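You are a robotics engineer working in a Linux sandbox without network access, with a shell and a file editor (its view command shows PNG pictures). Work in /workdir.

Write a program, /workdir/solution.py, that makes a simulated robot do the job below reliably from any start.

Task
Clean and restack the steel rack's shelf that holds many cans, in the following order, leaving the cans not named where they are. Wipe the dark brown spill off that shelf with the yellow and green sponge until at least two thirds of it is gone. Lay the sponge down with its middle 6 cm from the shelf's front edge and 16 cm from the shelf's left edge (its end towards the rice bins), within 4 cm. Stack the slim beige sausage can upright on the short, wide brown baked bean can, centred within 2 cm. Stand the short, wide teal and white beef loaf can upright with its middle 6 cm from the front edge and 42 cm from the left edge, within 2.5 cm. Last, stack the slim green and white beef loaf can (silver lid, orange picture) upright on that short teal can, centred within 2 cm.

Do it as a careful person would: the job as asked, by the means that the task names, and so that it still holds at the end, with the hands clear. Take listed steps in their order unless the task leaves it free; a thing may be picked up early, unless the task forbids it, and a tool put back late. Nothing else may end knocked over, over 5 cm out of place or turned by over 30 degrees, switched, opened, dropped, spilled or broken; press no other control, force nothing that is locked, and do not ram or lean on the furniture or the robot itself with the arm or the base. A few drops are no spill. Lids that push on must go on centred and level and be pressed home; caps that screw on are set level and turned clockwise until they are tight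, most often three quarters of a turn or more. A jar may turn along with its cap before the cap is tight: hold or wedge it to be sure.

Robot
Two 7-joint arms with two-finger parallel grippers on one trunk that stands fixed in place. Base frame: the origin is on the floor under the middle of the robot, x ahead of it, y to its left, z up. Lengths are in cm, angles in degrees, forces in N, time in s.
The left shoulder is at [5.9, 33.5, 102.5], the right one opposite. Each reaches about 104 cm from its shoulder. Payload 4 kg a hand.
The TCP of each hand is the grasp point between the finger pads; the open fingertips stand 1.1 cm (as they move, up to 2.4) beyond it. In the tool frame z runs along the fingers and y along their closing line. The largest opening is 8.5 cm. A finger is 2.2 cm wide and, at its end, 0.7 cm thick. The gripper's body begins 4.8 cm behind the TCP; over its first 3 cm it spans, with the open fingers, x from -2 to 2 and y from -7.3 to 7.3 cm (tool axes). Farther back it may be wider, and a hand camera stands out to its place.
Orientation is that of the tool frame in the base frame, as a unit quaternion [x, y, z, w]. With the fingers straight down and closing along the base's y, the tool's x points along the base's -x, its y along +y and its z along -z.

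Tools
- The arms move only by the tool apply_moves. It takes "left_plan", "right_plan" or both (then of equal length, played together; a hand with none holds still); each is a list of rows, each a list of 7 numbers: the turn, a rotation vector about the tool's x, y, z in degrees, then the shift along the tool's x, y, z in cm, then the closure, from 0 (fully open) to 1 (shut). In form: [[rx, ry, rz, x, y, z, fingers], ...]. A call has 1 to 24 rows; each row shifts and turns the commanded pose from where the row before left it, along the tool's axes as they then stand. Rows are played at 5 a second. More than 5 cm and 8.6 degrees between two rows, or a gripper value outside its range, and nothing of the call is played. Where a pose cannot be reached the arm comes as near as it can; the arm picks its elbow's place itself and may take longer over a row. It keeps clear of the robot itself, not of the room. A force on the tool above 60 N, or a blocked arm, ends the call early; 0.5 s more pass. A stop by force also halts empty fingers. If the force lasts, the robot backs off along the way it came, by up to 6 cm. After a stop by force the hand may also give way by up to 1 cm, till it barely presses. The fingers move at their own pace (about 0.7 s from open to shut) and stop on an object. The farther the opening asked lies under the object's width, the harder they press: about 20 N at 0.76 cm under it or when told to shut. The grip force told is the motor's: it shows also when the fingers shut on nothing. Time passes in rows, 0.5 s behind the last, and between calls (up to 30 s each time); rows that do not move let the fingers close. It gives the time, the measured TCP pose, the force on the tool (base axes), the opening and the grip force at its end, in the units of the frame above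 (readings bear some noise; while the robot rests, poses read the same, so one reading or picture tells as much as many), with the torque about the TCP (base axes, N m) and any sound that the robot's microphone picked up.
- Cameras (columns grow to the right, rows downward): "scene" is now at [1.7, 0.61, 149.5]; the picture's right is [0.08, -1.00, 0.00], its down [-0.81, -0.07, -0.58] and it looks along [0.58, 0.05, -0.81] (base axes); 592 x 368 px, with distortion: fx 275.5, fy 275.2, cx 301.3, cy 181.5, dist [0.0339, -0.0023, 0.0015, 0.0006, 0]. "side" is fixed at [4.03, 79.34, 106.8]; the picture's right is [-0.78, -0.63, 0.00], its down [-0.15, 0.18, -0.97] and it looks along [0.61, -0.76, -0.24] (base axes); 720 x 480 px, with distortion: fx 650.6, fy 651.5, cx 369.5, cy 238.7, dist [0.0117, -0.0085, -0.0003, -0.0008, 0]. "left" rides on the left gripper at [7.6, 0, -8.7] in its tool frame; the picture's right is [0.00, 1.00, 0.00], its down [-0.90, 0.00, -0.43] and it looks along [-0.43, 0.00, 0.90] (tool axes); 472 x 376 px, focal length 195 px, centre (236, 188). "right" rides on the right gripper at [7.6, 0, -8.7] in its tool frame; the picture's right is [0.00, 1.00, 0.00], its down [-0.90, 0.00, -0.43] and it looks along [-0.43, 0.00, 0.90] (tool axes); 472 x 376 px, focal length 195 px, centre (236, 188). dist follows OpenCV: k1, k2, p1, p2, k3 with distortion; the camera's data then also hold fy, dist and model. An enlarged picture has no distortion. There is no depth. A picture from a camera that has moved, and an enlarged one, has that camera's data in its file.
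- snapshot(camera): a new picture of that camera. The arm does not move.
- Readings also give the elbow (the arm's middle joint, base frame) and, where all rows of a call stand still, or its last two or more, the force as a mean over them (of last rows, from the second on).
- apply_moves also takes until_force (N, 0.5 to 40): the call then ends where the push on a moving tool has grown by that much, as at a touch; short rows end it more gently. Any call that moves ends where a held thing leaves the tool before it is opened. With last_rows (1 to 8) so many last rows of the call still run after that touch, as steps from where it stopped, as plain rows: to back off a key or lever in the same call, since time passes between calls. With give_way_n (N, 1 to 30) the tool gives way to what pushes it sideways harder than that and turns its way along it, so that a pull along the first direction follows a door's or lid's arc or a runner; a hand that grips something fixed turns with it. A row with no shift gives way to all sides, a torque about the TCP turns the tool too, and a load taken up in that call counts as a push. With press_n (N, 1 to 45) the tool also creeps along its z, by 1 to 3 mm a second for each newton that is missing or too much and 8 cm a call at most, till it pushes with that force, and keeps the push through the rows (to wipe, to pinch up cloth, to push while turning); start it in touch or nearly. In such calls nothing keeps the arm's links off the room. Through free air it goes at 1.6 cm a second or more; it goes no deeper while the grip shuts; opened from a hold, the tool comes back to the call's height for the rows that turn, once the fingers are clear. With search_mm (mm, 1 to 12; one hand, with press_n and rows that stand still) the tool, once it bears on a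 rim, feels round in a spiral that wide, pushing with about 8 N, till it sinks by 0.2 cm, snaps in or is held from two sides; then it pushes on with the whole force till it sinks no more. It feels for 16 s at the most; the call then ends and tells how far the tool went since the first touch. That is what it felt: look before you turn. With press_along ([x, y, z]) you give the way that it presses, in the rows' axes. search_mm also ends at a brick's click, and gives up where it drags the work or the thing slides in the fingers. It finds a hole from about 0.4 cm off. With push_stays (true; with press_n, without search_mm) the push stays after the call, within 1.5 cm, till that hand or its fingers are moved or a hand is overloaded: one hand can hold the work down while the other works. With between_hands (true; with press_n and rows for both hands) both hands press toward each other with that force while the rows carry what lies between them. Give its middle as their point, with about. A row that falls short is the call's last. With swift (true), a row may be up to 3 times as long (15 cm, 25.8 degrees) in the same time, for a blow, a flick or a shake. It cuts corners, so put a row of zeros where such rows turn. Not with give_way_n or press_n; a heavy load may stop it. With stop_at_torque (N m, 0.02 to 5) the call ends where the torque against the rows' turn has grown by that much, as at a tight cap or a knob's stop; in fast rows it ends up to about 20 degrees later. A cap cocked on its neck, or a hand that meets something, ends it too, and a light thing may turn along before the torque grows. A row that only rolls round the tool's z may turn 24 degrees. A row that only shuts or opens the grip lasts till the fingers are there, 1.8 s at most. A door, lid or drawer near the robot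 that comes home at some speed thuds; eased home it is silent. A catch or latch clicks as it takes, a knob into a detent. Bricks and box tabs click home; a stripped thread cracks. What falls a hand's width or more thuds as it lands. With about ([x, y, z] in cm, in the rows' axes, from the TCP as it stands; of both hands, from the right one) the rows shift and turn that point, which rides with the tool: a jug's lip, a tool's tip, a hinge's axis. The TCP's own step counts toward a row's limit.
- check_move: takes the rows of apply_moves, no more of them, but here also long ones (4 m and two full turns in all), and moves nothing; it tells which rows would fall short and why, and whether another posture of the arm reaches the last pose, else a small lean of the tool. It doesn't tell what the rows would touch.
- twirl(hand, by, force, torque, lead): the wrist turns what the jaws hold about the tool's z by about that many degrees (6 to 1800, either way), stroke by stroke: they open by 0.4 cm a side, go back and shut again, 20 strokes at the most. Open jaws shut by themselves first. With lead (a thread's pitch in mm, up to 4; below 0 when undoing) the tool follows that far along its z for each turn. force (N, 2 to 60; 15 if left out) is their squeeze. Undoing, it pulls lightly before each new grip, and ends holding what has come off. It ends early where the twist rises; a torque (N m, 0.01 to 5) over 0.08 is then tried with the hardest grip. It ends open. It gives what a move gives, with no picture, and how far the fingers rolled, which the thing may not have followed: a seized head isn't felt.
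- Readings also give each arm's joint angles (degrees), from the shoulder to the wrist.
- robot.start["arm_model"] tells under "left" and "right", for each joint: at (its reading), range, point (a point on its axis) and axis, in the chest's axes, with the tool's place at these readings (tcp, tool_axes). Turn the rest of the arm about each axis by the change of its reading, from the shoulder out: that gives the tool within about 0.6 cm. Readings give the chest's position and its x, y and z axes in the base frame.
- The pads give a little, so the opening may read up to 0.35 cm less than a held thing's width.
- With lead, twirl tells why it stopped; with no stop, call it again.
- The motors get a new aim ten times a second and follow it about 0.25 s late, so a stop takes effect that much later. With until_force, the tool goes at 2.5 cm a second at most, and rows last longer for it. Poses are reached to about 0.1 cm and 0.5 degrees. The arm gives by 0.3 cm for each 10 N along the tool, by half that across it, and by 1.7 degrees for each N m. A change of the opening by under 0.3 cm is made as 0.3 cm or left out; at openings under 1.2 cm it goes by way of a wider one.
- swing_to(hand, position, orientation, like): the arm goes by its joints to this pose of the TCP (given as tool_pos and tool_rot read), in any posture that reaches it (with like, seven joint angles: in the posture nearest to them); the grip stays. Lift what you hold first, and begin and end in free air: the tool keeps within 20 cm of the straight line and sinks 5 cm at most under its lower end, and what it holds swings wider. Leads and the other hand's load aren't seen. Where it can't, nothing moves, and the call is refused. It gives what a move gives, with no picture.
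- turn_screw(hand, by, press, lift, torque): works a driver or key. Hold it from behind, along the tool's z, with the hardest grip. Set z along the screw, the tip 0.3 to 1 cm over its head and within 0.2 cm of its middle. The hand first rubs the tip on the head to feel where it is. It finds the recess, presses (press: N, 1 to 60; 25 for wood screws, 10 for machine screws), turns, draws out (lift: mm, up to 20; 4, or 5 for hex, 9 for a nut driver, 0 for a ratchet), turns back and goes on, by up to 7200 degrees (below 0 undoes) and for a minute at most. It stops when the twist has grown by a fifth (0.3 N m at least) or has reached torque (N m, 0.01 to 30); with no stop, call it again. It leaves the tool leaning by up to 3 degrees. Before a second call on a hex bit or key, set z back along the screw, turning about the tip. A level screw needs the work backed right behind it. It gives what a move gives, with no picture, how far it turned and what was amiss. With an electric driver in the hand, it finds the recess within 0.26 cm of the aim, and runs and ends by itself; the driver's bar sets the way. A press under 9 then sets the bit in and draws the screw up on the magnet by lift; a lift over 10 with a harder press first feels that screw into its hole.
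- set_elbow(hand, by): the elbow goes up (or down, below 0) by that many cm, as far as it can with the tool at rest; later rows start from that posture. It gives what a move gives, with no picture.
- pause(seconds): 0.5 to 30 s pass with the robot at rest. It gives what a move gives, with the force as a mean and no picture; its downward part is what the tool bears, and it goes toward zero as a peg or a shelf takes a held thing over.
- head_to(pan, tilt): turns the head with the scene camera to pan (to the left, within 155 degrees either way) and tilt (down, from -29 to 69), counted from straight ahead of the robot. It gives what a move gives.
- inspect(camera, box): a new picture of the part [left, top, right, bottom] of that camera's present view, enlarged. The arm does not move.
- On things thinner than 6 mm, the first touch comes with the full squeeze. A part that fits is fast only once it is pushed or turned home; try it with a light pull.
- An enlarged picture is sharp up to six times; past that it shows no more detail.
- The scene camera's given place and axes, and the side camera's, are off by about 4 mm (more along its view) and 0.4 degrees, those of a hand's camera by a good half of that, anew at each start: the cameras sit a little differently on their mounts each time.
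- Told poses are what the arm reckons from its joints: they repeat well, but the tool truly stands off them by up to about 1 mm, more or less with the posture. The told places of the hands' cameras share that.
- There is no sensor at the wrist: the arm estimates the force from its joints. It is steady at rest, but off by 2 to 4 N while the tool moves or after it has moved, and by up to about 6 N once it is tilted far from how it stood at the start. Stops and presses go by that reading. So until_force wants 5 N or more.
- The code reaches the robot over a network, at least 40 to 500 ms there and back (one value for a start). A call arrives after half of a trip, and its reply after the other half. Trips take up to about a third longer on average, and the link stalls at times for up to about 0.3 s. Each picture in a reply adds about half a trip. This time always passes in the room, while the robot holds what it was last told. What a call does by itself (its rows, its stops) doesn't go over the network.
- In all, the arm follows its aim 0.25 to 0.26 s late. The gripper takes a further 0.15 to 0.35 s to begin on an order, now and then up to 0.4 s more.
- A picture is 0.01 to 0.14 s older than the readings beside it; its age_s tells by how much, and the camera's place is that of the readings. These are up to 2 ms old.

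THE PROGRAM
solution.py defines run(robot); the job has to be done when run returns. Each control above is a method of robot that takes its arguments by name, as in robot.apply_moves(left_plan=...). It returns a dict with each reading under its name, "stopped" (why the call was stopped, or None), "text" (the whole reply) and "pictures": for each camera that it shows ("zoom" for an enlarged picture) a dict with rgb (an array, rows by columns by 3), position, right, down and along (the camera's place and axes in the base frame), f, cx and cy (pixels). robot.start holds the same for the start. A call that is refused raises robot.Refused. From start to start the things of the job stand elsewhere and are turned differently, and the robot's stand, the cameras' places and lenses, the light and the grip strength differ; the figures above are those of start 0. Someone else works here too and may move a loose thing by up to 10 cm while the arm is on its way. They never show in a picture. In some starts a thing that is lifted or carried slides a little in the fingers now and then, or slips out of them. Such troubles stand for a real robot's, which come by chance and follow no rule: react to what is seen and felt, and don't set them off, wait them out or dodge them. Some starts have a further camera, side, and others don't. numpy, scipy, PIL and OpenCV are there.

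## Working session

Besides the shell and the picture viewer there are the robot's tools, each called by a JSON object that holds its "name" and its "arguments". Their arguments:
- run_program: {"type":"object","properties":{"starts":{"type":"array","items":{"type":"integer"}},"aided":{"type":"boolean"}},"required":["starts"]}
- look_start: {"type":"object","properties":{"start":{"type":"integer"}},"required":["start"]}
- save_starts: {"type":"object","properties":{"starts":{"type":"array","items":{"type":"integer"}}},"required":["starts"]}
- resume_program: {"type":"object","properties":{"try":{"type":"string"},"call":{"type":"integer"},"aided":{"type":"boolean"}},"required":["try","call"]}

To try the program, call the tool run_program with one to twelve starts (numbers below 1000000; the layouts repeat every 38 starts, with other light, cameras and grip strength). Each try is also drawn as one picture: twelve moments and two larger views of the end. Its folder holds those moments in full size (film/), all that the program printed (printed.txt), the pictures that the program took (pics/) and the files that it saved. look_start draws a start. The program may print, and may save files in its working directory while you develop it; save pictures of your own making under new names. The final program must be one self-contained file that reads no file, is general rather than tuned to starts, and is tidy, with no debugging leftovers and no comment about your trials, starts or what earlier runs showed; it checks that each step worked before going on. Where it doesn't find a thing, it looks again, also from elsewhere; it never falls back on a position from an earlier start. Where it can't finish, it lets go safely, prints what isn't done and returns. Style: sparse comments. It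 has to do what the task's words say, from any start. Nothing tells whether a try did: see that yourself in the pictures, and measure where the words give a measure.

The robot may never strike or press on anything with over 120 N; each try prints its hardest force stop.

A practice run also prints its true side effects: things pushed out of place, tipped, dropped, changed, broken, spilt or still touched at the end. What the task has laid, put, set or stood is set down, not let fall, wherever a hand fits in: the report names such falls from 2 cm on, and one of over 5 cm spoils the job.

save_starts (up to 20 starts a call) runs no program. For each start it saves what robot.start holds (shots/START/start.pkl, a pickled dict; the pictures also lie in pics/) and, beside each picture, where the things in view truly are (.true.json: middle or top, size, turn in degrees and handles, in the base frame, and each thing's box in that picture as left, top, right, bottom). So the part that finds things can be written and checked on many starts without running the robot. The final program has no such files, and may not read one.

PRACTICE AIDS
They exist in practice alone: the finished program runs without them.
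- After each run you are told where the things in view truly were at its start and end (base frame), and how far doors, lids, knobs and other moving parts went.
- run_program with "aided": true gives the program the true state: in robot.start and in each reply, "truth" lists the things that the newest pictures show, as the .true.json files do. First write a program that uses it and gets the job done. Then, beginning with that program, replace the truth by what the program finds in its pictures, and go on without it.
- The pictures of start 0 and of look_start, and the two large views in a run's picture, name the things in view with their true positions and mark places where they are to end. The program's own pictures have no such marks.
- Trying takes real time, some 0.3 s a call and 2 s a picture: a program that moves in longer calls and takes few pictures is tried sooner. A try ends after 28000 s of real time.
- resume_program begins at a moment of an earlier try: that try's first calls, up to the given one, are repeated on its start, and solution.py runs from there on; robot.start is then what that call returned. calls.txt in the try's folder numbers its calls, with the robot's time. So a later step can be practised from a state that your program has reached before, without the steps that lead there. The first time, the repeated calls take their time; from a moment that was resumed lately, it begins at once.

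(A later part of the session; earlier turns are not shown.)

```bash
cd /workdir && cat src/p45_space.py src/p50_mover.py src/p55_transfer.py
```

```text
def rack_boxes():
    """The rack and the furniture beside it as (low, high) corners in the shelf's axes, with margins."""
    boxes = [((-0.3, 0, -BEAM - 60), (SHELF_DEPTH, SHELF_WIDTH, 0.2)),
             ((SHELF_DEPTH, -20, -70), (60, 120, 100)),
             ((-90, -80, -70), (40, 0, 11)),
             ((-1, SHELF_WIDTH, -70), (40, 130, 60)),
             ((-90, SHELF_WIDTH + 8, -70), (0, 160, 20))]
    boxes += [((-1.2, 0, top - BEAM - 0.4), (SHELF_DEPTH, SHELF_WIDTH, top + 1.5))
              for top in (SHELF_PITCH, 2 * SHELF_PITCH)]
    boxes += [((depth - 1.3, across - 1, -70), (depth + POST + 1, across + POST + 1, 100))
              for depth in (0, SHELF_DEPTH - POST) for across in (0, SHELF_WIDTH - POST)]
    return np.array(boxes, float)


class Space:
    """The room that one arm has, with a given opening and load, among the given things."""

    BOXES = rack_boxes()

    def __init__(self, arm, shelf, things, opening, load=(), other=None, margin=0.0):
        self.arm, self.shelf, self.things, self.margin = arm, shelf, things, margin
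        self.hand = np.array([*hand_balls(opening), *load])
        self.loaded = len(load) > 0
        column = [(*arm.shoulder[:2], z, 6.0) for z in range(78, 106, 5)]
        neck = [(-6, 0, z, 7.0) for z in range(80, 156, 8)]
        self.robot = np.array([*column, *neck, *(other.balls() + (0, 0, 0, 2.5) if other else ())])

    def room(self, centres, radii):
        """Clearance of each group of balls; the shelf's own top counts only when it is nearly touched."""
        local = self.shelf.local(centres)
        gaps = [(box_distance(local, low, high) - radii).min(-1) - self.margin for low, high in self.BOXES]
        gaps[0] = 5 * gaps[0]
        gaps += [(thing.distance(centres) - radii).min(-1) - 0.2 for thing in self.things]
        flat, reach = centres.reshape(-1, 3), self.robot[:, 3] + 8
        near = self.robot[box_distance(self.robot[:, :3], flat.min(0), flat.max(0)) < reach]
        if len(near):
            to_robot = (cdist(flat, near[:, :3]) - near[:, 3]).min(1).reshape(centres.shape[:-1])
            gaps.append((to_robot - radii).min(-1))
        return np.min(gaps, 0)

    def clearance(self, poses):
        return self.room(np.array([pose.place(self.hand[:, :3]) for pose in poses]), self.hand[:, 3])

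    def within_reach(self, pose, spare=0.0):
        return 26.8 + spare < np.linalg.norm(pose.wrist - self.arm.shoulder) < 72 - spare

    def passable(self, joints, waypoints):
        """The joint angles at the end if the way is free and in reach, else None."""
        if not all(map(self.within_reach, waypoints[1:])):
            return None
        gaps = self.clearance(waypoints[:1] + sweep(waypoints, 1.2, 3.5))
        if gaps.min() < min(0, gaps[0] - 0.1):
            return None
        followed = self.arm.follow(joints, sweep(waypoints, 3, 6))
        if followed is None or self.room(followed[1][:, :3], followed[1][:, 3]) < -self.margin:
            return None
        return followed[0]

    def elbow_up(self, joints, pose):
        """The joint angles once the elbow has been raised as far as there is room."""
        for share in (0.0, 0.3, 0.6):
            followed = self.arm.follow(joints, [pose] * 12, np.linspace(1, share, 13)[1:] * joints[2])
            if followed is not None and self.room(followed[1][:, :3], followed[1][:, 3]) > 0.5 - self.margin:
                return followed[0]
        return joints

    def arc(self, start, goal):
        """Poses between start and goal that take the wrist round the shoulder and turn the hand about it."""
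        arm = self.arm
        ends = [(arm.bearing(pose.wrist), apart(pose.wrist, arm.shoulder), pose.wrist[2] - arm.shoulder[2],
                 pose.heading, pose.pitch) for pose in (start, goal)]
        count = int(np.abs(np.subtract(*ends)).max() / 22) + 3
        return [Pose.from_wrist(arm.shoulder + reach * level(bearing) + rise * UP, heading, pitch)
                for bearing, reach, rise, heading, pitch in np.linspace(*ends, count)[1:-1]]

    def detours(self, start, goal, tries):
        def drawn_out(pose, depth, height):
            now = self.shelf.local(pose.p)
            return Pose(self.shelf.point(min(now[0], depth), now[1], max(now[2], height)), pose.R)

        if max(abs(start.heading), abs(goal.heading)) < 80:
            yield []
            middle = start.towards(goal, [0.5])[0]
            upper = self.shelf.local([start.p, goal.p])[:, 2].max()
            for depth, height in ((30, upper), (8, upper), (5, upper), (2.5, 0), (30, 13), (5, 13), (0, 0), (-3, 0),
                                  (-6, 13)):
                first, mid, last = (drawn_out(pose, depth, height) for pose in (start, middle, goal))
                yield from ([mid], [first], [last], [first, last])
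        yield self.arc(start, goal)
        sign = self.arm.sign
        for back, inward, (rise, pitch) in itertools.product((0, 5), (10, 25, 40, 52), ((-2, 28), (2, 40))):
            tucked = Pose.from_wrist(self.arm.shoulder + 28.2 * level(-sign * inward) + rise * UP, sign * 40, pitch)
            first, last = (pose.backed(back * (abs(pose.heading) < 80), back / 2) for pose in (start, goal))
            yield [first, *self.arc(first, tucked), tucked, *self.arc(tucked, last), last]
        random = np.random.default_rng(0)
        for _ in range(tries):
            moved, turned = start.towards(goal, random.uniform(0, 1, 2))
            share = random.uniform(0, 1)
            angles = turned.heading + random.normal(0, 15), np.clip(turned.pitch + random.normal(0, 12), 8, 60)
            if share < 0.3:
                yield [Pose.aimed(moved.p + random.normal((-2, 0, 2), (5, 7, 4)), *angles)]
            else:
                wrist = start.wrist + random.uniform(0, 1) * (goal.wrist - start.wrist)
                via = Pose.from_wrist(wrist + random.normal((-2, 0, 0), 6), *angles)
                yield [*self.arc(start, via), via, *self.arc(via, goal)]

    def route(self, joints, start, goal, tries=150):
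        """Waypoints from start to goal and the joint angles there, or None."""
        if not self.within_reach(goal) or self.clearance([goal])[0] < 0:
            return None
        ways = self.detours(start, goal, tries)
        if self.loaded:
            # A load stays over the shelf if it can, in case it slips.
            ways = sorted(ways, key=lambda via: any(self.shelf.local(pose.p)[0] < 2 for pose in via))
        for via in ways:
            if via and self.clearance(via).min() < 0:
                continue
            end = self.passable(joints, [start, *via, goal])
            if end is not None:
                return [*via, goal], end
        return None


class Mover:
    """Brings the two arms to and around the shelf."""

    def __init__(self, robot):
        self.robot = robot
        self.left, self.right = self.arms = Arm(robot, "left"), Arm(robot, "right")
        self.shelf, self.cans, self.sponge = None, [], None

    def other(self, arm):
        return self.right if arm is self.left else self.left

    def things(self, without=None):
        return [thing for thing in (*self.cans, self.sponge) if thing and thing is not without]

    def space(self, arm):
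        """The room that an empty hand has as things stand; an unseen shelf counts as full."""
        if self.cans:
            return Space(arm, self.shelf, self.things(), arm.opening, other=self.other(arm))
        unseen = Block(self.shelf.point(SHELF_DEPTH / 2, SHELF_WIDTH / 2, 5), self.shelf.yaw,
                       (SHELF_DEPTH, SHELF_WIDTH, 10))
        return Space(arm, self.shelf, [unseen], arm.opening, other=self.other(arm), margin=2.0)

    def workspace(self, arm, opening, without=None, load=()):
        """The room that an arm has once the other one has made way."""
        return Space(arm, self.shelf, self.things(without), opening, load)

    def draw_back(self, arm):
        """Take a hanging hand back in front of its shoulder."""
        home = arm.forward(FOLDED_JOINTS)[0].p
        arm.move(Pose(np.array([*home[:2], arm.pose.p[2]]), arm.pose.R), Pose(home, arm.pose.R), speed=20)

    def unfold(self, arm):
        """Roll the camera to the top, then raise the hand in the arm's own plane, short of the rack."""
        ahead = self.shelf.point(-7, SHELF_WIDTH / 2)[0] - arm.shoulder[0]
        inward = max(np.degrees(np.arccos(min(ahead / 55, 1))), 15)
        position = arm.pivots[0] + 55 * level(-arm.sign * inward)
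        arm.swing(FOLDED_JOINTS + (inward, 0, 0, 0, 0, 0, 0))
        arm.move(Pose.aimed((*position[:2], SHELF_HEIGHT + 13), -arm.sign * inward, 30), speed=20)

    def park(self, arm):
        """Turn the hand outwards, away from the rack and from the other arm."""
        goal = Pose.from_wrist(arm.shoulder + (29, -arm.sign * 3, 6), arm.sign * 88, 14)
        route = self.space(arm).route(arm.joints, arm.pose, goal, tries=1500)
        if route is None:
            raise Failed(f"no free way for the {arm.side} arm")
        self.drive(arm, route[0])

    def drive(self, arm, waypoints):
        """Take a planned way and raise the elbow at its end."""
        if not arm.pose.near(waypoints[-1], 0.3, 1.5):
            arm.move(*waypoints, speed=18)
            arm.raise_elbow(self.space(arm).elbow_up(arm.joints, arm.pose))

    def viewpoints(self, arm, targets, deepest):
        """Poses from which the hand camera sees the target points, the best first."""
        centre = targets.mean(0)
        across = 4 * round(self.shelf.local(centre)[1] / 4)
        grid = itertools.product([depth for depth in (-13, -9, -5.5, -2, 2) if depth <= deepest],
                                 across + np.arange(-32, 33, 4), (10, 13), range(-60, 61, 12), (18, 26, 35))
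        poses = [Pose.aimed(self.shelf.point(*place), heading, pitch) for *place, heading, pitch in grid]
        space = self.space(arm)
        poses = [pose for pose in poses if space.within_reach(pose, 1.0)]
        places, turns = np.array([pose.p for pose in poses]), np.array([pose.R for pose in poses])
        eyes = places + turns @ arm.lens
        seen = (targets - eyes[:, None]) @ turns @ arm.lens_axes.T
        x, y = (seen[..., k] / np.maximum(seen[..., 2], 0.1) for k in (0, 1))
        outside = np.maximum(np.maximum(np.abs(x) - 1.1, np.maximum(-0.9 - y, y - 0.15)), 0).max(1)
        rays = eyes[:, None, None] + (targets - eyes[:, None])[:, :, None] * np.linspace(0.4, 0.95, 8)[:, None]
        blocked = np.zeros(seen.shape[:2], bool)
        for thing in self.things():
            if apart(thing.middle, centre) > 2.5:
                blocked |= (thing.distance(rays) < 0).any(2)
        twist = np.array([abs(pose.heading - 0.7 * arm.bearing(pose.p)) for pose in poses])
        cost = (8 * outside + 3 * blocked.mean(1) + 0.05 * np.abs(np.linalg.norm(eyes - centre, axis=1) - 24)
                + 0.5 * np.abs(x.mean(1)) + (twist / 75) ** 2 + 0.005 * np.linalg.norm(places - arm.pose.p, axis=1))
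        for index in np.argsort(cost - [0.5 * arm.pose.near(pose, 1, 3) for pose in poses]):
            if outside[index] < 0.4 and space.clearance([poses[index]])[0] > 0.8:
                yield poses[index]

    def face(self, arm, targets, keep_off=None, deepest=2, unlike=()):
        """Point the hand camera at the targets; tells whether it could.

        The arm stays clear of the keep_off balls, and the camera away from where it was for the unlike views."""
        space = self.space(arm)

        def clear(balls):
            return keep_off is None or (cdist(balls[:, :3], keep_off[:, :3])
                                        - balls[:, 3:] - keep_off[:, 3]).min() > 4

        poses = (pose for pose in self.viewpoints(arm, targets, deepest)
                 if all(apart(pose.place(arm.lens), view.eye) > 7 for view in unlike)
                 and clear(pose.place_balls(space.hand)))
        for pose in itertools.islice(poses, 40):
            route = space.route(arm.joints, arm.pose, pose, tries=15)
            if route and clear(arm.link_balls(arm.forward(space.elbow_up(route[1], pose))[1])):
                self.drive(arm, route[0])
                return True
        return False

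    def make_way(self, arm, waypoints, spot):
        """Take the other arm out of this one's way, if possible to where it can watch the spot."""
        poses, hand = sweep([arm.pose, *waypoints], 3, 6), hand_balls(FULL_OPENING)
        followed = arm.follow(arm.joints, poses)
        needed = np.vstack([pose.place_balls(hand) for pose in poses] + ([followed[1]] if followed else []))
        foot = np.array([*spot[:2], SHELF_HEIGHT])
        targets = np.array([foot + 5 * level(heading) for heading in range(0, 360, 60)] + [spot + 10 * UP])
        own_half = self.shelf.point(10, SHELF_WIDTH / 2 + arm.sign * np.array([20, 30]))
        if not any(self.face(self.other(arm), points, needed) for points in (targets, own_half)):
            self.park(self.other(arm))


# The hand takes the approach and looks, then goes through the moves; the later poses and the spot tell where
# it will work after that. If the moves only shift the thing, shifted is the thing as it should be then.
Plan = namedtuple("Plan", "opening approach moves later spot shifted", defaults=[None])
Landing = namedtuple("Landing", "carry down away spot")

LIFT, STACKING_LIFTS = 1.8, (3.0, 2.2, 1.4)
SPONGE_GRIP, TWIST_OPENING = 4.4, 3.4


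def awkwardness(arm, pose, room):
    return 1.5 * np.exp(-room / 0.6) + ((pose.heading - 0.7 * arm.bearing(pose.p)) / 70) ** 2


def loaded_space(mover, arm, pose, held, without=None, headway=0.0):
    """The room for a hand that holds a thing and keeps that much headway over the cans."""
    points = (held.outline() - pose.p) @ pose.R
    opening, slack = (SPONGE_GRIP, 0.6) if isinstance(held, Block) else (2 * held.radius, 0.3)
    space = mover.workspace(arm, opening, without, np.column_stack([points, np.full(len(points), slack)]))
    space.things = [replace(thing, height=thing.height + 2 * headway) if isinstance(thing, Can) else thing
                    for thing in space.things]
    return space


def plan_landing(mover, arm, joints, start, held, spots, without=None):
    """How to bring a thing, held as it is at start, upright onto the first of the spots that can be had."""
    tilt = np.cross(held.axis, UP)
    righting = turn_about(unit(tilt), np.degrees(np.arctan2(np.linalg.norm(tilt), held.axis[2])))
    empty = mover.workspace(arm, FULL_OPENING, without)
    retreats = [(6, 5), (1, 5)] if isinstance(held, Block) else [(held.radius + 5, 0), (held.radius + 2.5, 2)]
    for spot, lift in itertools.product(spots, STACKING_LIFTS if spots[0][2] > SHELF_HEIGHT + 1 else [LIFT]):
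        loaded = loaded_space(mover, arm, start, held, without, lift - 0.8 if lift != LIFT else 0.0)
        there, found = start.turned(righting, held.foot).shifted(spot - held.foot), []
        for turn in range(-120, 121, 8):
            down = there.turned(turn_about(UP, turn), spot)
            away = next(filter(empty.within_reach, (down.backed(*retreat) for retreat in retreats)), None)
            if away and empty.within_reach(down) and loaded.clearance([down.shifted(lift * UP)])[0] > 0:
                room = empty.clearance([down, away]).min()
                if room > 0:
                    cost = awkwardness(arm, down, room) + abs(turn) / 300 - apart(away.p, down.p) / 15
                    found.append((cost, down, away))
        for _, down, away in sorted(found, key=lambda entry: entry[0])[:4]:
            route = loaded.route(joints, start, down.shifted(lift * UP), tries=20)
            if route and empty.passable(route[1], [down, away]) is not None:
                return Landing(route[0], down, away, spot)
    return None


def reachable(mover, arm, thing, choices, limit=60):
    """Of the choices (cost, opening, standoff, moves), those that the arm can carry out, the best first.

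    Each comes as (opening, approach, moves, last joint angles)."""
    def cost(choice):
        return choice[0] + 0.15 * (not arm.pose.near(choice[2], 1.5, 4))

    for _, opening, standoff, moves in sorted(choices, key=cost)[:limit]:
        route = mover.workspace(arm, opening).route(arm.joints, arm.pose, standoff, tries=15)
        if route:
            space = mover.workspace(arm, opening, thing)
            joints = space.passable(space.elbow_up(route[1], standoff), [standoff, *moves])
            if joints is not None:
                yield opening, route[0], moves, joints


def side_grasps(mover, arm, can, tight):
    """Ways to take a can between level pads; the tight ones leave little play, or use only the fingertips."""
    plays, shorts, pitches = ((1.0,), (0, 0.9), (13, 20, 27, 35, 45)) if tight else ((1.8, 3.1), (0,), (13, 20, 27, 35))
    headings = range(-72, 73, 4) if tight else range(-66, 67, 6)
    for opening in {min(2 * can.radius + play, FULL_OPENING) for play in plays}:
        space = mover.workspace(arm, opening, mover.known(can.name))
        for heading, pitch, below, short in itertools.product(headings, pitches, (4.3, 3.5, 2.7, 1.9), shorts):
            grasp = Pose.aimed(can.top - below * UP, heading, pitch).backed(short)
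            if (not space.within_reach(grasp) or space.clearance([grasp])[0] < 0
                    or (can.distance(grasp.place(space.hand[:, :3])) - space.hand[:, 3]).min() < 0.35):
                continue
            for standoff in filter(space.within_reach, (grasp.backed(8, 2), grasp.backed(5.5, 3), grasp.backed(3, 5))):
                room = space.clearance(standoff.towards(grasp, np.linspace(0, 1, 5))).min()
                if room > 0:
                    cost = awkwardness(arm, grasp, room) + pitch / 50 - 0.2 * below - 0.2 * opening + short / 2
                    yield cost, opening, standoff, [grasp]
                    break


def plan_can(mover, arm, can, spots):
    for tight in (False, True):
        tried = Counter()
        for opening, approach, moves, joints in reachable(mover, arm, can, side_grasps(mover, arm, can, tight)):
            lifted = moves[-1].shifted(LIFT * UP)
            kind = round(lifted.pitch), round(lifted.p[2], 1)
            tried[kind] += 1
            if tried[kind] <= 2 and len(tried) <= 4:
                landing = plan_landing(mover, arm, joints, lifted, can.carried(moves[-1], lifted), spots, can)
                if landing:
                    return Plan(opening, approach, moves, [*landing.carry, landing.down, landing.away], landing.spot)
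    return None


def can_shifts(mover, can):
    """Short slides that give a can more room, the best first."""
    def gaps(shift):
        return np.array([thing.distance(can.foot + shift + 2 * UP) - can.radius for thing in mover.things(can)])

    found, least = [], min(gaps(0).min(), 0.8) - 0.2
    for heading, length in itertools.product(range(-120, 121, 15), (1.2, 2.0, 3.0, 4.5)):
        shift = length * level(heading)
        depth, across, _ = mover.shelf.local(can.foot + shift)
        if (4 < depth < SHELF_DEPTH - 3.5 and 7 < across < SHELF_WIDTH - 7
                and all(gaps(share * shift).min() > least for share in (0.25, 0.5, 0.75, 1))):
            found.append((np.exp(-gaps(shift) / 1.5).sum() + length / 30, shift))
    return [shift for _, shift in sorted(found, key=lambda entry: entry[0])]


def can_pushes(mover, arm, can, shift):
    """Ways to slide a can with the shut fingertips, low on its side so that it does not tip."""
    before, during = mover.workspace(arm, 0), mover.workspace(arm, 0, can)
    for heading, pitch in itertools.product(range(-66, 67, 6), (24, 33, 42)):
        touch = tips_at(can.foot - (can.radius + 1.2) * unit(shift) + 1.2 * UP, heading, pitch, 0)
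        start, end = touch.shifted(-0.8 * unit(shift)), touch.shifted(shift)
        for standoff in filter(before.within_reach, (start.backed(6, 4), start.backed(3, 8))):
            room = min(before.clearance(standoff.towards(start, np.linspace(0, 1, 6))).min() * 5,
                       during.clearance([start, end]).min())
            if room > 0:
                cost = awkwardness(arm, touch, room) - level(heading) @ unit(shift)
                yield cost, 0, standoff, [start, touch, end, start, standoff]
                break


def plan_nudge(mover, arm, can):
    """A plan to push a hemmed-in can to where the fingers fit round it."""
    for shift in can_shifts(mover, can):
        there = replace(can, middle=can.middle + shift, seen_from=np.inf)
        pushes = list(can_pushes(mover, arm, can, shift))
        if pushes and any(side_grasps(mover, arm, there, tight=True)):
            for opening, approach, moves, _ in reachable(mover, arm, can, pushes, 8):
                return Plan(opening, approach, moves, [], can.foot, there)
    return None


def tips_at(point, heading, pitch, opening):
    """The pose that puts the lowest edge of the fingertips at the point."""
    pose = Pose.aimed(point, heading, pitch)
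    return pose.shifted(-pose.R @ (-1.1, 0, fingertip(opening)))


def sponge_standoff(space, pose, lift):
    poses = (pose.backed(back, lift) for back in (6, 3))
    return next((pose for pose in poses if space.within_reach(pose, 0.3) and space.clearance([pose])[0] > 0), None)


def sponge_grasps(mover, arm, sponge):
    """Ways to take the sponge across its width."""
    space = mover.workspace(arm, FULL_OPENING, mover.sponge)
    for skew, pitch, ahead in itertools.product((0, -5, 5, -10, 10), (45, 38, 32), (0.6, -0.8)):
        heading = half_turn(sponge.yaw + skew)
        grasp = tips_at(sponge.foot + ahead * level(heading) + 0.7 * UP, heading, pitch, SPONGE_GRIP)
        standoff, moves = sponge_standoff(space, grasp, 5), [grasp.backed(1, 2.8), grasp]
        if abs(heading) < 70 and standoff and space.within_reach(moves[0], 0.5):
            room = space.clearance(moves).min()
            if room > 0.2:
                yield (awkwardness(arm, grasp, room) + (skew / 14) ** 2 - pitch / 60 - ahead / 5,
                       FULL_OPENING, standoff, moves)


def sponge_shifts(mover, arm, sponge):
    """Slides along the sponge's length and turns after them that make it easier to take, the best first."""
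    space, found = mover.workspace(arm, TWIST_OPENING, sponge), []

    def room(middle, turns):
        return space.room(np.array([Block(middle + 3 * UP, sponge.yaw + turn).outline() for turn in turns]), 0).min()

    for slide, turn in itertools.product((0, -3, 3, -6, 6, -9, 9), (0, -30, 30, -45, 45, -60, 60)):
        there = Block(sponge.middle + slide * level(sponge.yaw), sponge.yaw + turn)
        depths = mover.shelf.local([sponge.middle, there.middle])[:, 0]
        free = room(there.middle, np.linspace(0, 1.1 * turn, 4))
        if (not (slide or turn) or depths[1] < min(3.0, depths[0] - 1) or free < -0.3
                or room((sponge.middle + there.middle) / 2, [0]) < min(0, room(sponge.middle, [0]))):
            continue
        ease = min((choice[0] for choice in sponge_grasps(mover, arm, there)),
                   default=8 - min(room(there.middle, range(0, 180, 30)), 3))
        found.append((ease + abs(slide) / 8 + abs(turn) / 90 + np.exp(-free / 0.6) + (half_turn(there.yaw) / 60) ** 2,
                      there.middle - sponge.middle, turn))
    return [entry[1:] for entry in sorted(found, key=lambda entry: entry[0])]


def sponge_twists(mover, arm, sponge, slide, turn):
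    """Ways to slide and turn the sponge under the pressing fingertips; it lags behind them."""
    space = mover.workspace(arm, TWIST_OPENING, sponge)
    touch = sponge.foot + (SPONGE_SIZE[2] - 0.7) * UP + (0 if turn else 2 * unit(slide))
    for heading, pitch in itertools.product(range(-66, 67, 6), (50, 42, 35)):
        press = tips_at(touch, heading, pitch, TWIST_OPENING)
        turned = [press.shifted(slide).turned(turn_about(UP, angle), sponge.middle + slide)
                  for angle in np.linspace(0, turn + 10 * np.sign(turn), 4)]
        standoff = sponge_standoff(space, press, 3)
        moves = [press.shifted(2 * UP), press, *turned, turned[-1].shifted(3 * UP)]
        if standoff and abs(turned[-1].heading) < 70 and all(map(space.within_reach, moves)):
            room = space.clearance(moves).min()
            if room > 0.2:
                yield (awkwardness(arm, press, room) + awkwardness(arm, turned[-1], room) - pitch / 60,
                       TWIST_OPENING, standoff, moves)


def plan_sponge(mover, arm, sponge, spot):
    """A plan to take the sponge or, where the hand does not fit round it, to turn it first."""
    for opening, approach, moves, _ in reachable(mover, arm, sponge, sponge_grasps(mover, arm, sponge)):
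        return Plan(opening, approach, moves, [], spot)
    for slide, turn in sponge_shifts(mover, arm, sponge):
        twists = sponge_twists(mover, arm, sponge, slide, turn)
        for opening, approach, moves, _ in reachable(mover, arm, sponge, twists, 8):
            return Plan(opening, approach, moves, [], spot, sponge.carried(moves[1], moves[-2]))
    return None


def plan_strokes(mover, arm, stained):
    """The way to the start of a stroke along the shelf over the stained points, and the stroke's end."""
    shelf, held, found = mover.shelf, arm.cargo, []
    space = loaded_space(mover, arm, arm.pose, held)
    depths, spans = shelf.local(stained)[:, :2].T
    stations = np.arange(spans.min() - 4, spans.max() + 4.5, 1.0)
    for yaw, shift in itertools.product(range(-40, 41, 10), (0, -1, 1, -2.5, 2.5)):
        turned = arm.pose.turned(turn_about(UP, half_turn(shelf.yaw + yaw - held.yaw)), held.foot)
        depth = max((depths.min() + depths.max()) / 2 + shift, 3.5)
        poses = [turned.shifted(foot - held.foot) for foot in shelf.point(depth, stations, LIFT)]
        free = (space.clearance(poses) > 0.3) & [space.within_reach(pose, 0.5) for pose in poses]
        for is_free, run in itertools.groupby(zip(free, poses), key=lambda pair: pair[0]):
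            run = [pose for _, pose in run]
            if is_free and len(run) > 5:
                reached = [held.carried(arm.pose, pose).distance(stained + (LIFT + 1) * UP) < -0.5 for pose in run]
                cost = (abs(yaw) / 300 + abs(shift) / 40 + awkwardness(arm, run[0], 9) / 10
                        - np.any(reached, 0).mean() - len(run) / 100)
                found.append((cost, *sorted((run[0], run[-1]), key=lambda pose: apart(pose.p, arm.pose.p))))
    for _, first, last in sorted(found, key=lambda entry: entry[0])[:12]:
        route = space.route(arm.joints, arm.pose, first, tries=60)
        if route and space.passable(route[1], [first, last]) is not None:
            return route[0], last
    return None
```

```bash
cd /workdir && cat src/p60_watch.py src/p70_job.py
```

```text
class Watcher(Mover):
    """Keeps track of the shelf and of what is on it."""

    def view(self, pic):
        cargo = [arm.cargo for arm in self.arms if arm.held]
        view = View(pic, np.vstack([arm.balls() for arm in self.arms]), cargo)
        view.hide_behind(self.things())
        view.balance(self.shelf)
        return view

    def hand_view(self, arm):
        return self.view(arm.picture())

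    def cargo_view(self, arm):
        return View(arm.picture(), arm.balls())

    def head_view(self):
        return self.view(self.robot.snapshot(camera="scene")["pictures"]["scene"])

    def locate_shelf(self):
        views = [View(self.robot.start["pictures"]["scene"])]
        for pan, tilt in ((0, 44), (15, 54), (-15, 36)):
            self.robot.head_to(pan=pan, tilt=tilt)
            views.append(View(self.robot.snapshot(camera="scene")["pictures"]["scene"]))
            self.shelf, match = find_shelf(views[-2:])
            if match > 0.22:
                return
        raise Failed("the rack was not found")

    def scan(self, arm, middles, deepest):
        """Pictures, each from another place, of the stretches of shelf round these distances from its left edge."""
        views = []
        for middle in middles:
            span = np.clip((middle - 14, middle + 14), 0, SHELF_WIDTH)
            targets = np.vstack([self.shelf.point(0, span), self.shelf.point(26, span, 9)])
            if self.face(arm, targets, deepest=deepest, unlike=views):
                views.append(self.hand_view(arm))
        return views

    def survey(self):
        self.locate_shelf()
        for arm in self.arms:
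            self.draw_back(arm)
        self.unfold(self.right)
        views = self.scan(self.right, (52, 68, 80), -5)
        self.park(self.right)
        self.unfold(self.left)
        views += self.scan(self.left, (40, 24, 12), -5)
        self.shelf = refine_shelf(views, self.shelf)
        self.take_stock(views)
        return views

    def take_stock(self, views):
        self.cans = track_cans(views, self.shelf, self.cans)
        for view in views:
            view.balance(self.shelf)
            for can in self.cans:
                read_label(view, can)
        for name, size in CAN_SIZES.items():
            best = max((can for can in self.cans if not can.name), key=lambda can: likeness(can, name), default=None)
            if best and not self.known(name) and likeness(best, name) > LIKENESS[name]:
                best.middle = best.foot + UP * size[1] / 2
                best.name, (best.radius, best.height) = name, size
        for name, base in STACKS.items():
            if self.known(base) and not self.known(name):
                self.cans += filter(None, [find_stacked(views, name, self.known(base))])
        self.check_sponge(views)

    def check_sponge(self, views):
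        """Note where the sponge lies; tells whether it is still known."""
        def plain(sponge):
            around = sponge.middle + UP + np.array([r * level(a) for r in (2, 4, 5.5) for a in range(0, 360, 30)])
            return np.any([view.sees(around) for view in views if apart(view.eye, sponge.middle) < 38], 0).mean() > 0.85

        if not any(isinstance(arm.held, Block) for arm in self.arms):
            sponge, match = find_sponge(views, self.shelf)
            if match > SPONGE_MATCH and (plain(sponge) or not self.sponge or plain(self.sponge)):
                self.sponge = sponge
            elif self.sponge and plain(self.sponge):
                self.sponge = None
                return False
        return True

    def glance(self, arm):
        """Compare one picture with what is known; gives the things that are no longer where they were."""
        view, gone, sponge = self.hand_view(arm), [], self.sponge
        for can in self.cans:
            view.hide_behind(self.things(can))
            if share_seen(view, can, 36) > 0.6 and not confirm([view], can):
                gone.append(can)
        view.hide_behind(self.cans)
        return gone if self.check_sponge([view]) else gone + [sponge]

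    def search(self, point):
        """Look from several places at the part of the shelf round a point."""
        across = np.clip(self.shelf.local(point)[1], 14, SHELF_WIDTH - 14)
        arms = sorted((arm for arm in self.arms if not arm.held), key=lambda arm: -arm.sign * point[1])
        middles = across + np.array([-9, 0, 9]) * arms[0].sign
        views = self.scan(arms[0], middles, 2)
        if len(views) < 3 and len(arms) > 1:
            self.park(arms[1])
            views = self.scan(arms[0], middles, 2)
        if views:
            self.take_stock(views)
        return views

    def all_as_known(self, arm):
        """Look with one hand and search for what has been moved; tells whether nothing had."""
        gone = self.glance(arm)
        if gone:
            self.search(gone[0].middle)
        return not gone

    def known(self, name):
        return next((thing for thing in self.things() if thing.name == name), None)

    def find(self, name):
        for across in (None, 18, 46, 74):
            if across:
                self.search(self.shelf.point(0, across))
            if self.known(name):
                return self.known(name)
        raise Failed(f"the {name} was not found")

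    def forget(self, thing):
        self.cans = [can for can in self.cans if can is not thing]
        self.sponge = None if thing is self.sponge else self.sponge

    def remember(self, thing):
        if isinstance(thing, Block):
            self.sponge = thing
        else:
            self.cans.append(thing)


Goal = namedtuple("Goal", "words done attempt")


class Job(Watcher):
    """The steps of the task, each tried again until it is seen to be done."""

    ATTEMPTS = 8

    def __init__(self, robot):
        super().__init__(robot)
        self.spill = self.stained = self.grasp = None
        self.wipes = 0

    def holder(self):
        return next((arm for arm in self.arms if arm.held), None)

    def reach(self, name, make_plan):
        """Bring a hand before a thing, planning anew after each look until the plan holds."""
        ready = None
        for _ in range(8):
            thing = self.find(name)
            for arm in sorted(self.arms, key=lambda arm: -arm.sign * thing.middle[1]):
                plan = make_plan(arm, thing)
                if plan:
                    break
            else:
                raise Blocked(f"no free way to take the {name}", thing.middle)
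            if arm is ready and arm.pose.near(plan.approach[-1], 2, 8):
                return arm, thing, plan
            self.make_way(arm, plan.approach + plan.moves + plan.later, plan.spot)
            arm.asked_opening = plan.opening
            self.drive(arm, plan.approach)
            ready = arm if self.all_as_known(arm) else None
        raise Failed(f"the {name} could not be pinned down")

    def take(self, arm, thing, plan):
        """Put the fingers round a thing, make sure that it is still there, and lift it."""
        arm.asked_opening, expected = plan.opening, thing.middle.copy()
        arm.move(*plan.approach, *plan.moves, speed=8, within=0.25)
        gone, thing = self.glance(arm), self.known(thing.name)
        if thing and thing not in gone and apart(thing.middle, expected) < 1.2:
            arm.set_opening(SPONGE_GRIP if thing is self.sponge else 0.0)
            if arm.grips(thing):
                self.note_grasp(arm, thing)
                arm.move(arm.pose.shifted(LIFT * UP), speed=5)
                return
            arm.set_opening(plan.opening)
        arm.move(*plan.moves[::-1], plan.approach[-1], speed=8)
        self.search(expected)
        raise Failed("the grasp missed")

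    def note_grasp(self, arm, thing):
        """The closing fingers centre a thing, and take the soft sponge a little ahead with them."""
        self.forget(thing)
        across = arm.pose.R[:, 1]
        thing.middle = thing.middle + across * (across @ (arm.pose.p - thing.middle))
        if isinstance(thing, Block):
            thing.middle += 0.9 * level(arm.pose.heading)
        else:
            self.grasp = Grasp(thing, arm.pose, self.cargo_view(arm))
            confirm([self.grasp.view], thing)
        arm.hold(thing)

    def take_sponge(self, spot):
        for _ in range(6):
            arm, sponge, plan = self.reach(SPONGE, lambda arm, sponge: plan_sponge(self, arm, sponge, spot))
            if plan.opening != TWIST_OPENING:
                self.take(arm, sponge, plan)
                return arm
            arm.move(*plan.approach, *plan.moves[:2], speed=6, within=0.2)
            arm.move(*plan.moves[2:], speed=4)
            self.sponge = sponge.carried(plan.moves[1], plan.moves[-2])
        raise Failed("the sponge could not be turned to the hand")

    def take_can(self, name, spots):
        arm, can, plan = self.reach(name, lambda arm, can: plan_can(self, arm, can, spots()))
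        self.take(arm, can, plan)
        return arm

    def check_cargo(self, arm):
        """Note how a can now sits in the fingers, and make sure that the load is still held."""
        if isinstance(arm.held, Can) and arm.grips(arm.held):
            fit = fit_held(self.grasp, arm.pose, self.cargo_view(arm))
            if fit.match > HELD_MATCH:
                arm.hold(fit)
            else:
                arm.wait()
        if not arm.grips(arm.held):
            raise Failed(f"the {arm.held.name} slipped")

    def put(self, arm, spots):
        """Carry the held thing to its place and set it down, looking at both before and above the place."""
        for _ in range(8):
            self.check_cargo(arm)
            landing = plan_landing(self, arm, arm.joints, arm.pose, arm.cargo, spots())
            if landing is None:
                raise Blocked(f"no free way to the place for the {arm.held.name}", spots()[0])
            self.make_way(arm, [*landing.carry, landing.down, landing.away], landing.spot)
            if not self.all_as_known(self.other(arm)):
                continue
            if apart(arm.pose.p, landing.down.p) < 1.2 and arm.pose.near(landing.down, 4.5, 9):
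                break
            poses = sweep([arm.pose, *landing.carry], 1.7, 4)
            short = list(itertools.takewhile(lambda pose: apart(pose.p, landing.spot) > 8, poses))
            arm.move(*(short if len(short) > 2 and landing.spot[2] > SHELF_HEIGHT + 1 else poses), speed=9)
        else:
            raise Failed(f"the place for the {arm.held.name} could not be pinned down")
        arm.move(*landing.carry, speed=5, within=0.2)
        if isinstance(arm.held, Block):
            arm.move(landing.down, speed=4)
        elif not arm.touch_down(arm.pose.p[2] - landing.down.p[2]):
            arm.move(landing.carry[-1], speed=5)
            self.search(landing.spot)
            raise Failed(f"nothing bore the {arm.held.name}")
        self.release(arm, arm.cargo.carried(arm.pose, landing.down), landing.away.shifted(arm.pose.p - landing.down.p))

    def release(self, arm, thing, away):
        arm.hold(None)
        self.remember(thing)
        arm.set_opening(FULL_OPENING)
        arm.move(away, speed=7)

    def free_spots(self, point, *avoid):
        """Roomy spots on the front of the shelf, away from where things are to go, the nearest first."""
        spots = self.shelf.point(*np.meshgrid(np.arange(6, 19, 3), np.arange(12, 84, 3))).reshape(-1, 3)
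        room = np.min([thing.distance(spots + 2 * UP) for thing in self.things() if apart(thing.middle, point) > 1]
                      + [np.linalg.norm((spots - place)[:, :2], axis=1) - 5
                         for place in (self.shelf.point(*TEAL_PLACE), self.shelf.point(*SPONGE_PLACE), *avoid)], 0)
        return list(spots[np.argsort(np.linalg.norm(spots - point, axis=1) - 6 * np.minimum(room, 7))[:8]])

    def recover(self):
        """After a trouble: set aside what is still held, or see where it went."""
        for arm in self.arms:
            if arm.held:
                arm.wait(1.0)
                where = arm.cargo.foot
                if arm.grips(arm.held):
                    self.put(arm, lambda: self.free_spots(where))
                else:
                    arm.hold(None)
                    arm.set_opening(FULL_OPENING)
                    self.search(where)

    def make_room(self, place):
        """Set aside the can next to a blocked place, of those that the task moves anyway."""
        cans = [can for can in self.cans if can.name in (SAUSAGE, TEAL, GREEN) and not can.stacked]
        for can in sorted(cans, key=lambda can: apart(can.middle, place)):
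            if apart(can.middle, place) < 13:
                with suppress(Blocked):
                    self.bring(can.name, lambda: self.free_spots(can.foot, place))
                    return

    def spots_round(self, place, leeway):
        centre = self.shelf.point(*place)
        return [centre] + [centre + leeway * level(heading) for heading in (90, -90, 135, -135, 180, 45, -45, 0)]

    def look_round(self):
        views = self.survey()
        for across in (None, 46, 18, 74):
            if across:
                views = self.search(self.shelf.point(0, across)) + [self.head_view()]
            for view in views:
                view.hide_behind(self.things())
            self.spill = self.stained = find_spill(views, self.shelf, self.things())
            if self.spill is not None:
                return
        raise Failed("the spill was not found")

    def wipe_once(self):
        cells = self.shelf.grid(SPILL_CELL)
        spot = cells[self.stained].mean(0)
        arm = self.holder() or self.take_sponge(spot)
        strokes = plan_strokes(self, arm, cells[self.stained])
        if strokes is None:
            raise Blocked("no free way over the spill", spot)
        carry, last = strokes
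        self.make_way(arm, [*carry, last], spot)
        if not self.all_as_known(self.other(arm)):
            return
        arm.move(*carry, speed=9)
        ends = [pose.shifted(-(LIFT + 0.25) * UP) for pose in (carry[-1], last)]
        arm.move(ends[0], speed=4)
        arm.move(ends[1], *ends, ends[0], speed=7)
        arm.move(carry[-1], speed=4)
        shadow = Block(arm.cargo.middle, arm.cargo.yaw, np.add(SPONGE_SIZE, (3, 3, 6)))
        stained, shown = stains([self.hand_view(self.other(arm)), self.hand_view(arm), self.head_view()],
                                self.shelf, [shadow, *self.things()])
        nearby = cv2.dilate(self.spill.astype(np.uint8), np.ones((25, 65))) > 0
        self.stained = np.where(shown, stained & nearby, self.stained)
        self.wipes += 1

    def wiped(self):
        return self.wipes > 0 and self.stained.sum() < (0.15 if self.wipes < 3 else 0.28) * self.spill.sum()

    def bring(self, name, spots):
        """Put a thing on the first of the spots that can be had; what stands on it is set aside first."""
        if self.holder() and self.holder().held.name != name:
            self.recover()
        arm, thing = self.holder(), self.known(name)
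        if not arm and not thing:
            self.find(name)
            return
        if not arm:
            for can in self.cans:
                if can.name and apart(can.foot, thing.foot) < 4 and can.foot[2] > thing.middle[2]:
                    self.bring(can.name, lambda: self.free_spots(thing.foot))
            arm = self.take_sponge(spots()[0]) if name == SPONGE else self.take_can(name, spots)
        self.put(arm, spots)
        self.all_as_known(arm)

    def stands_at(self, name, spot, tolerance):
        return self.known(name) is not None and np.linalg.norm(self.known(name).foot - spot) < tolerance

    def goals(self):
        def put_at(name, place, leeway, tolerance):
            return Goal(f"put the {name} in its place",
                        lambda: self.shelf and self.stands_at(name, self.shelf.point(*place), tolerance),
                        lambda: self.bring(name, lambda: self.spots_round(place, leeway)))

        def stack(name, base):
            return Goal(f"stack the {name} on the {base}",
                        lambda: self.known(base) and self.stands_at(name, self.known(base).top, 1.6),
                        lambda: self.bring(name, lambda: [self.find(base).top]))

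        return [Goal("wipe the spill", self.wiped, self.wipe_once), put_at(SPONGE, SPONGE_PLACE, 2.2, 3.3),
                stack(SAUSAGE, BEANS), put_at(TEAL, TEAL_PLACE, 1.2, 2.0), stack(GREEN, TEAL)]

    def progress(self):
        """How many of the goals are met, counted from the first."""
        return len(list(itertools.takewhile(lambda goal: goal.done(), self.goals())))

    def look_over(self):
        """Draw both hands out of the shelf and look it over from there."""
        self.take_stock(self.scan(self.right, (58, 70), -5) + self.scan(self.left, (34, 22), -5))

    def work(self):
        """Attend to the first goal that is not met, until a last look shows that all are."""
        self.look_round()
        goals, attempts, trouble = self.goals(), Counter(), None
        while max(attempts.values(), default=0) < self.ATTEMPTS:
            attempts[self.progress()] += 1
            try:
                if trouble:
                    self.recover()
                if isinstance(trouble, Blocked):
                    self.make_room(trouble.place)
                trouble = None
                if self.progress() < max(attempts):
                    self.look_over()
                if self.progress() < len(goals):
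                    goals[self.progress()].attempt()
                if self.progress() == len(goals):
                    self.look_over()
                if self.progress() == len(goals):
                    return
            except (Failed, self.robot.Refused) as failure:
                trouble = failure
        raise Failed(trouble or "it did not come out right")

    def let_go(self):
        """Set down what is held, on a free spot or else right where it is, and draw the hands out."""
        troubles = Failed, self.robot.Refused
        with suppress(*troubles):
            self.recover()
        for arm in self.arms:
            with suppress(*troubles):
                if arm.held:
                    arm.touch_down(arm.cargo.foot[2] - SHELF_HEIGHT)
                    self.release(arm, arm.cargo, arm.pose.backed(6))
            with suppress(*troubles):
                if self.cans:
                    self.scan(arm, [SHELF_WIDTH / 2 - 24 * arm.sign], -5)


def run(robot):
    job = Job(robot)
    try:
        job.work()
    except (Failed, robot.Refused) as trouble:
        job.let_go()
        undone = [goal.words for goal in job.goals() if not goal.done()] or ["the last check"]
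        print(f"Stopped: {trouble}. Not done: {'; '.join(undone)}.")
```

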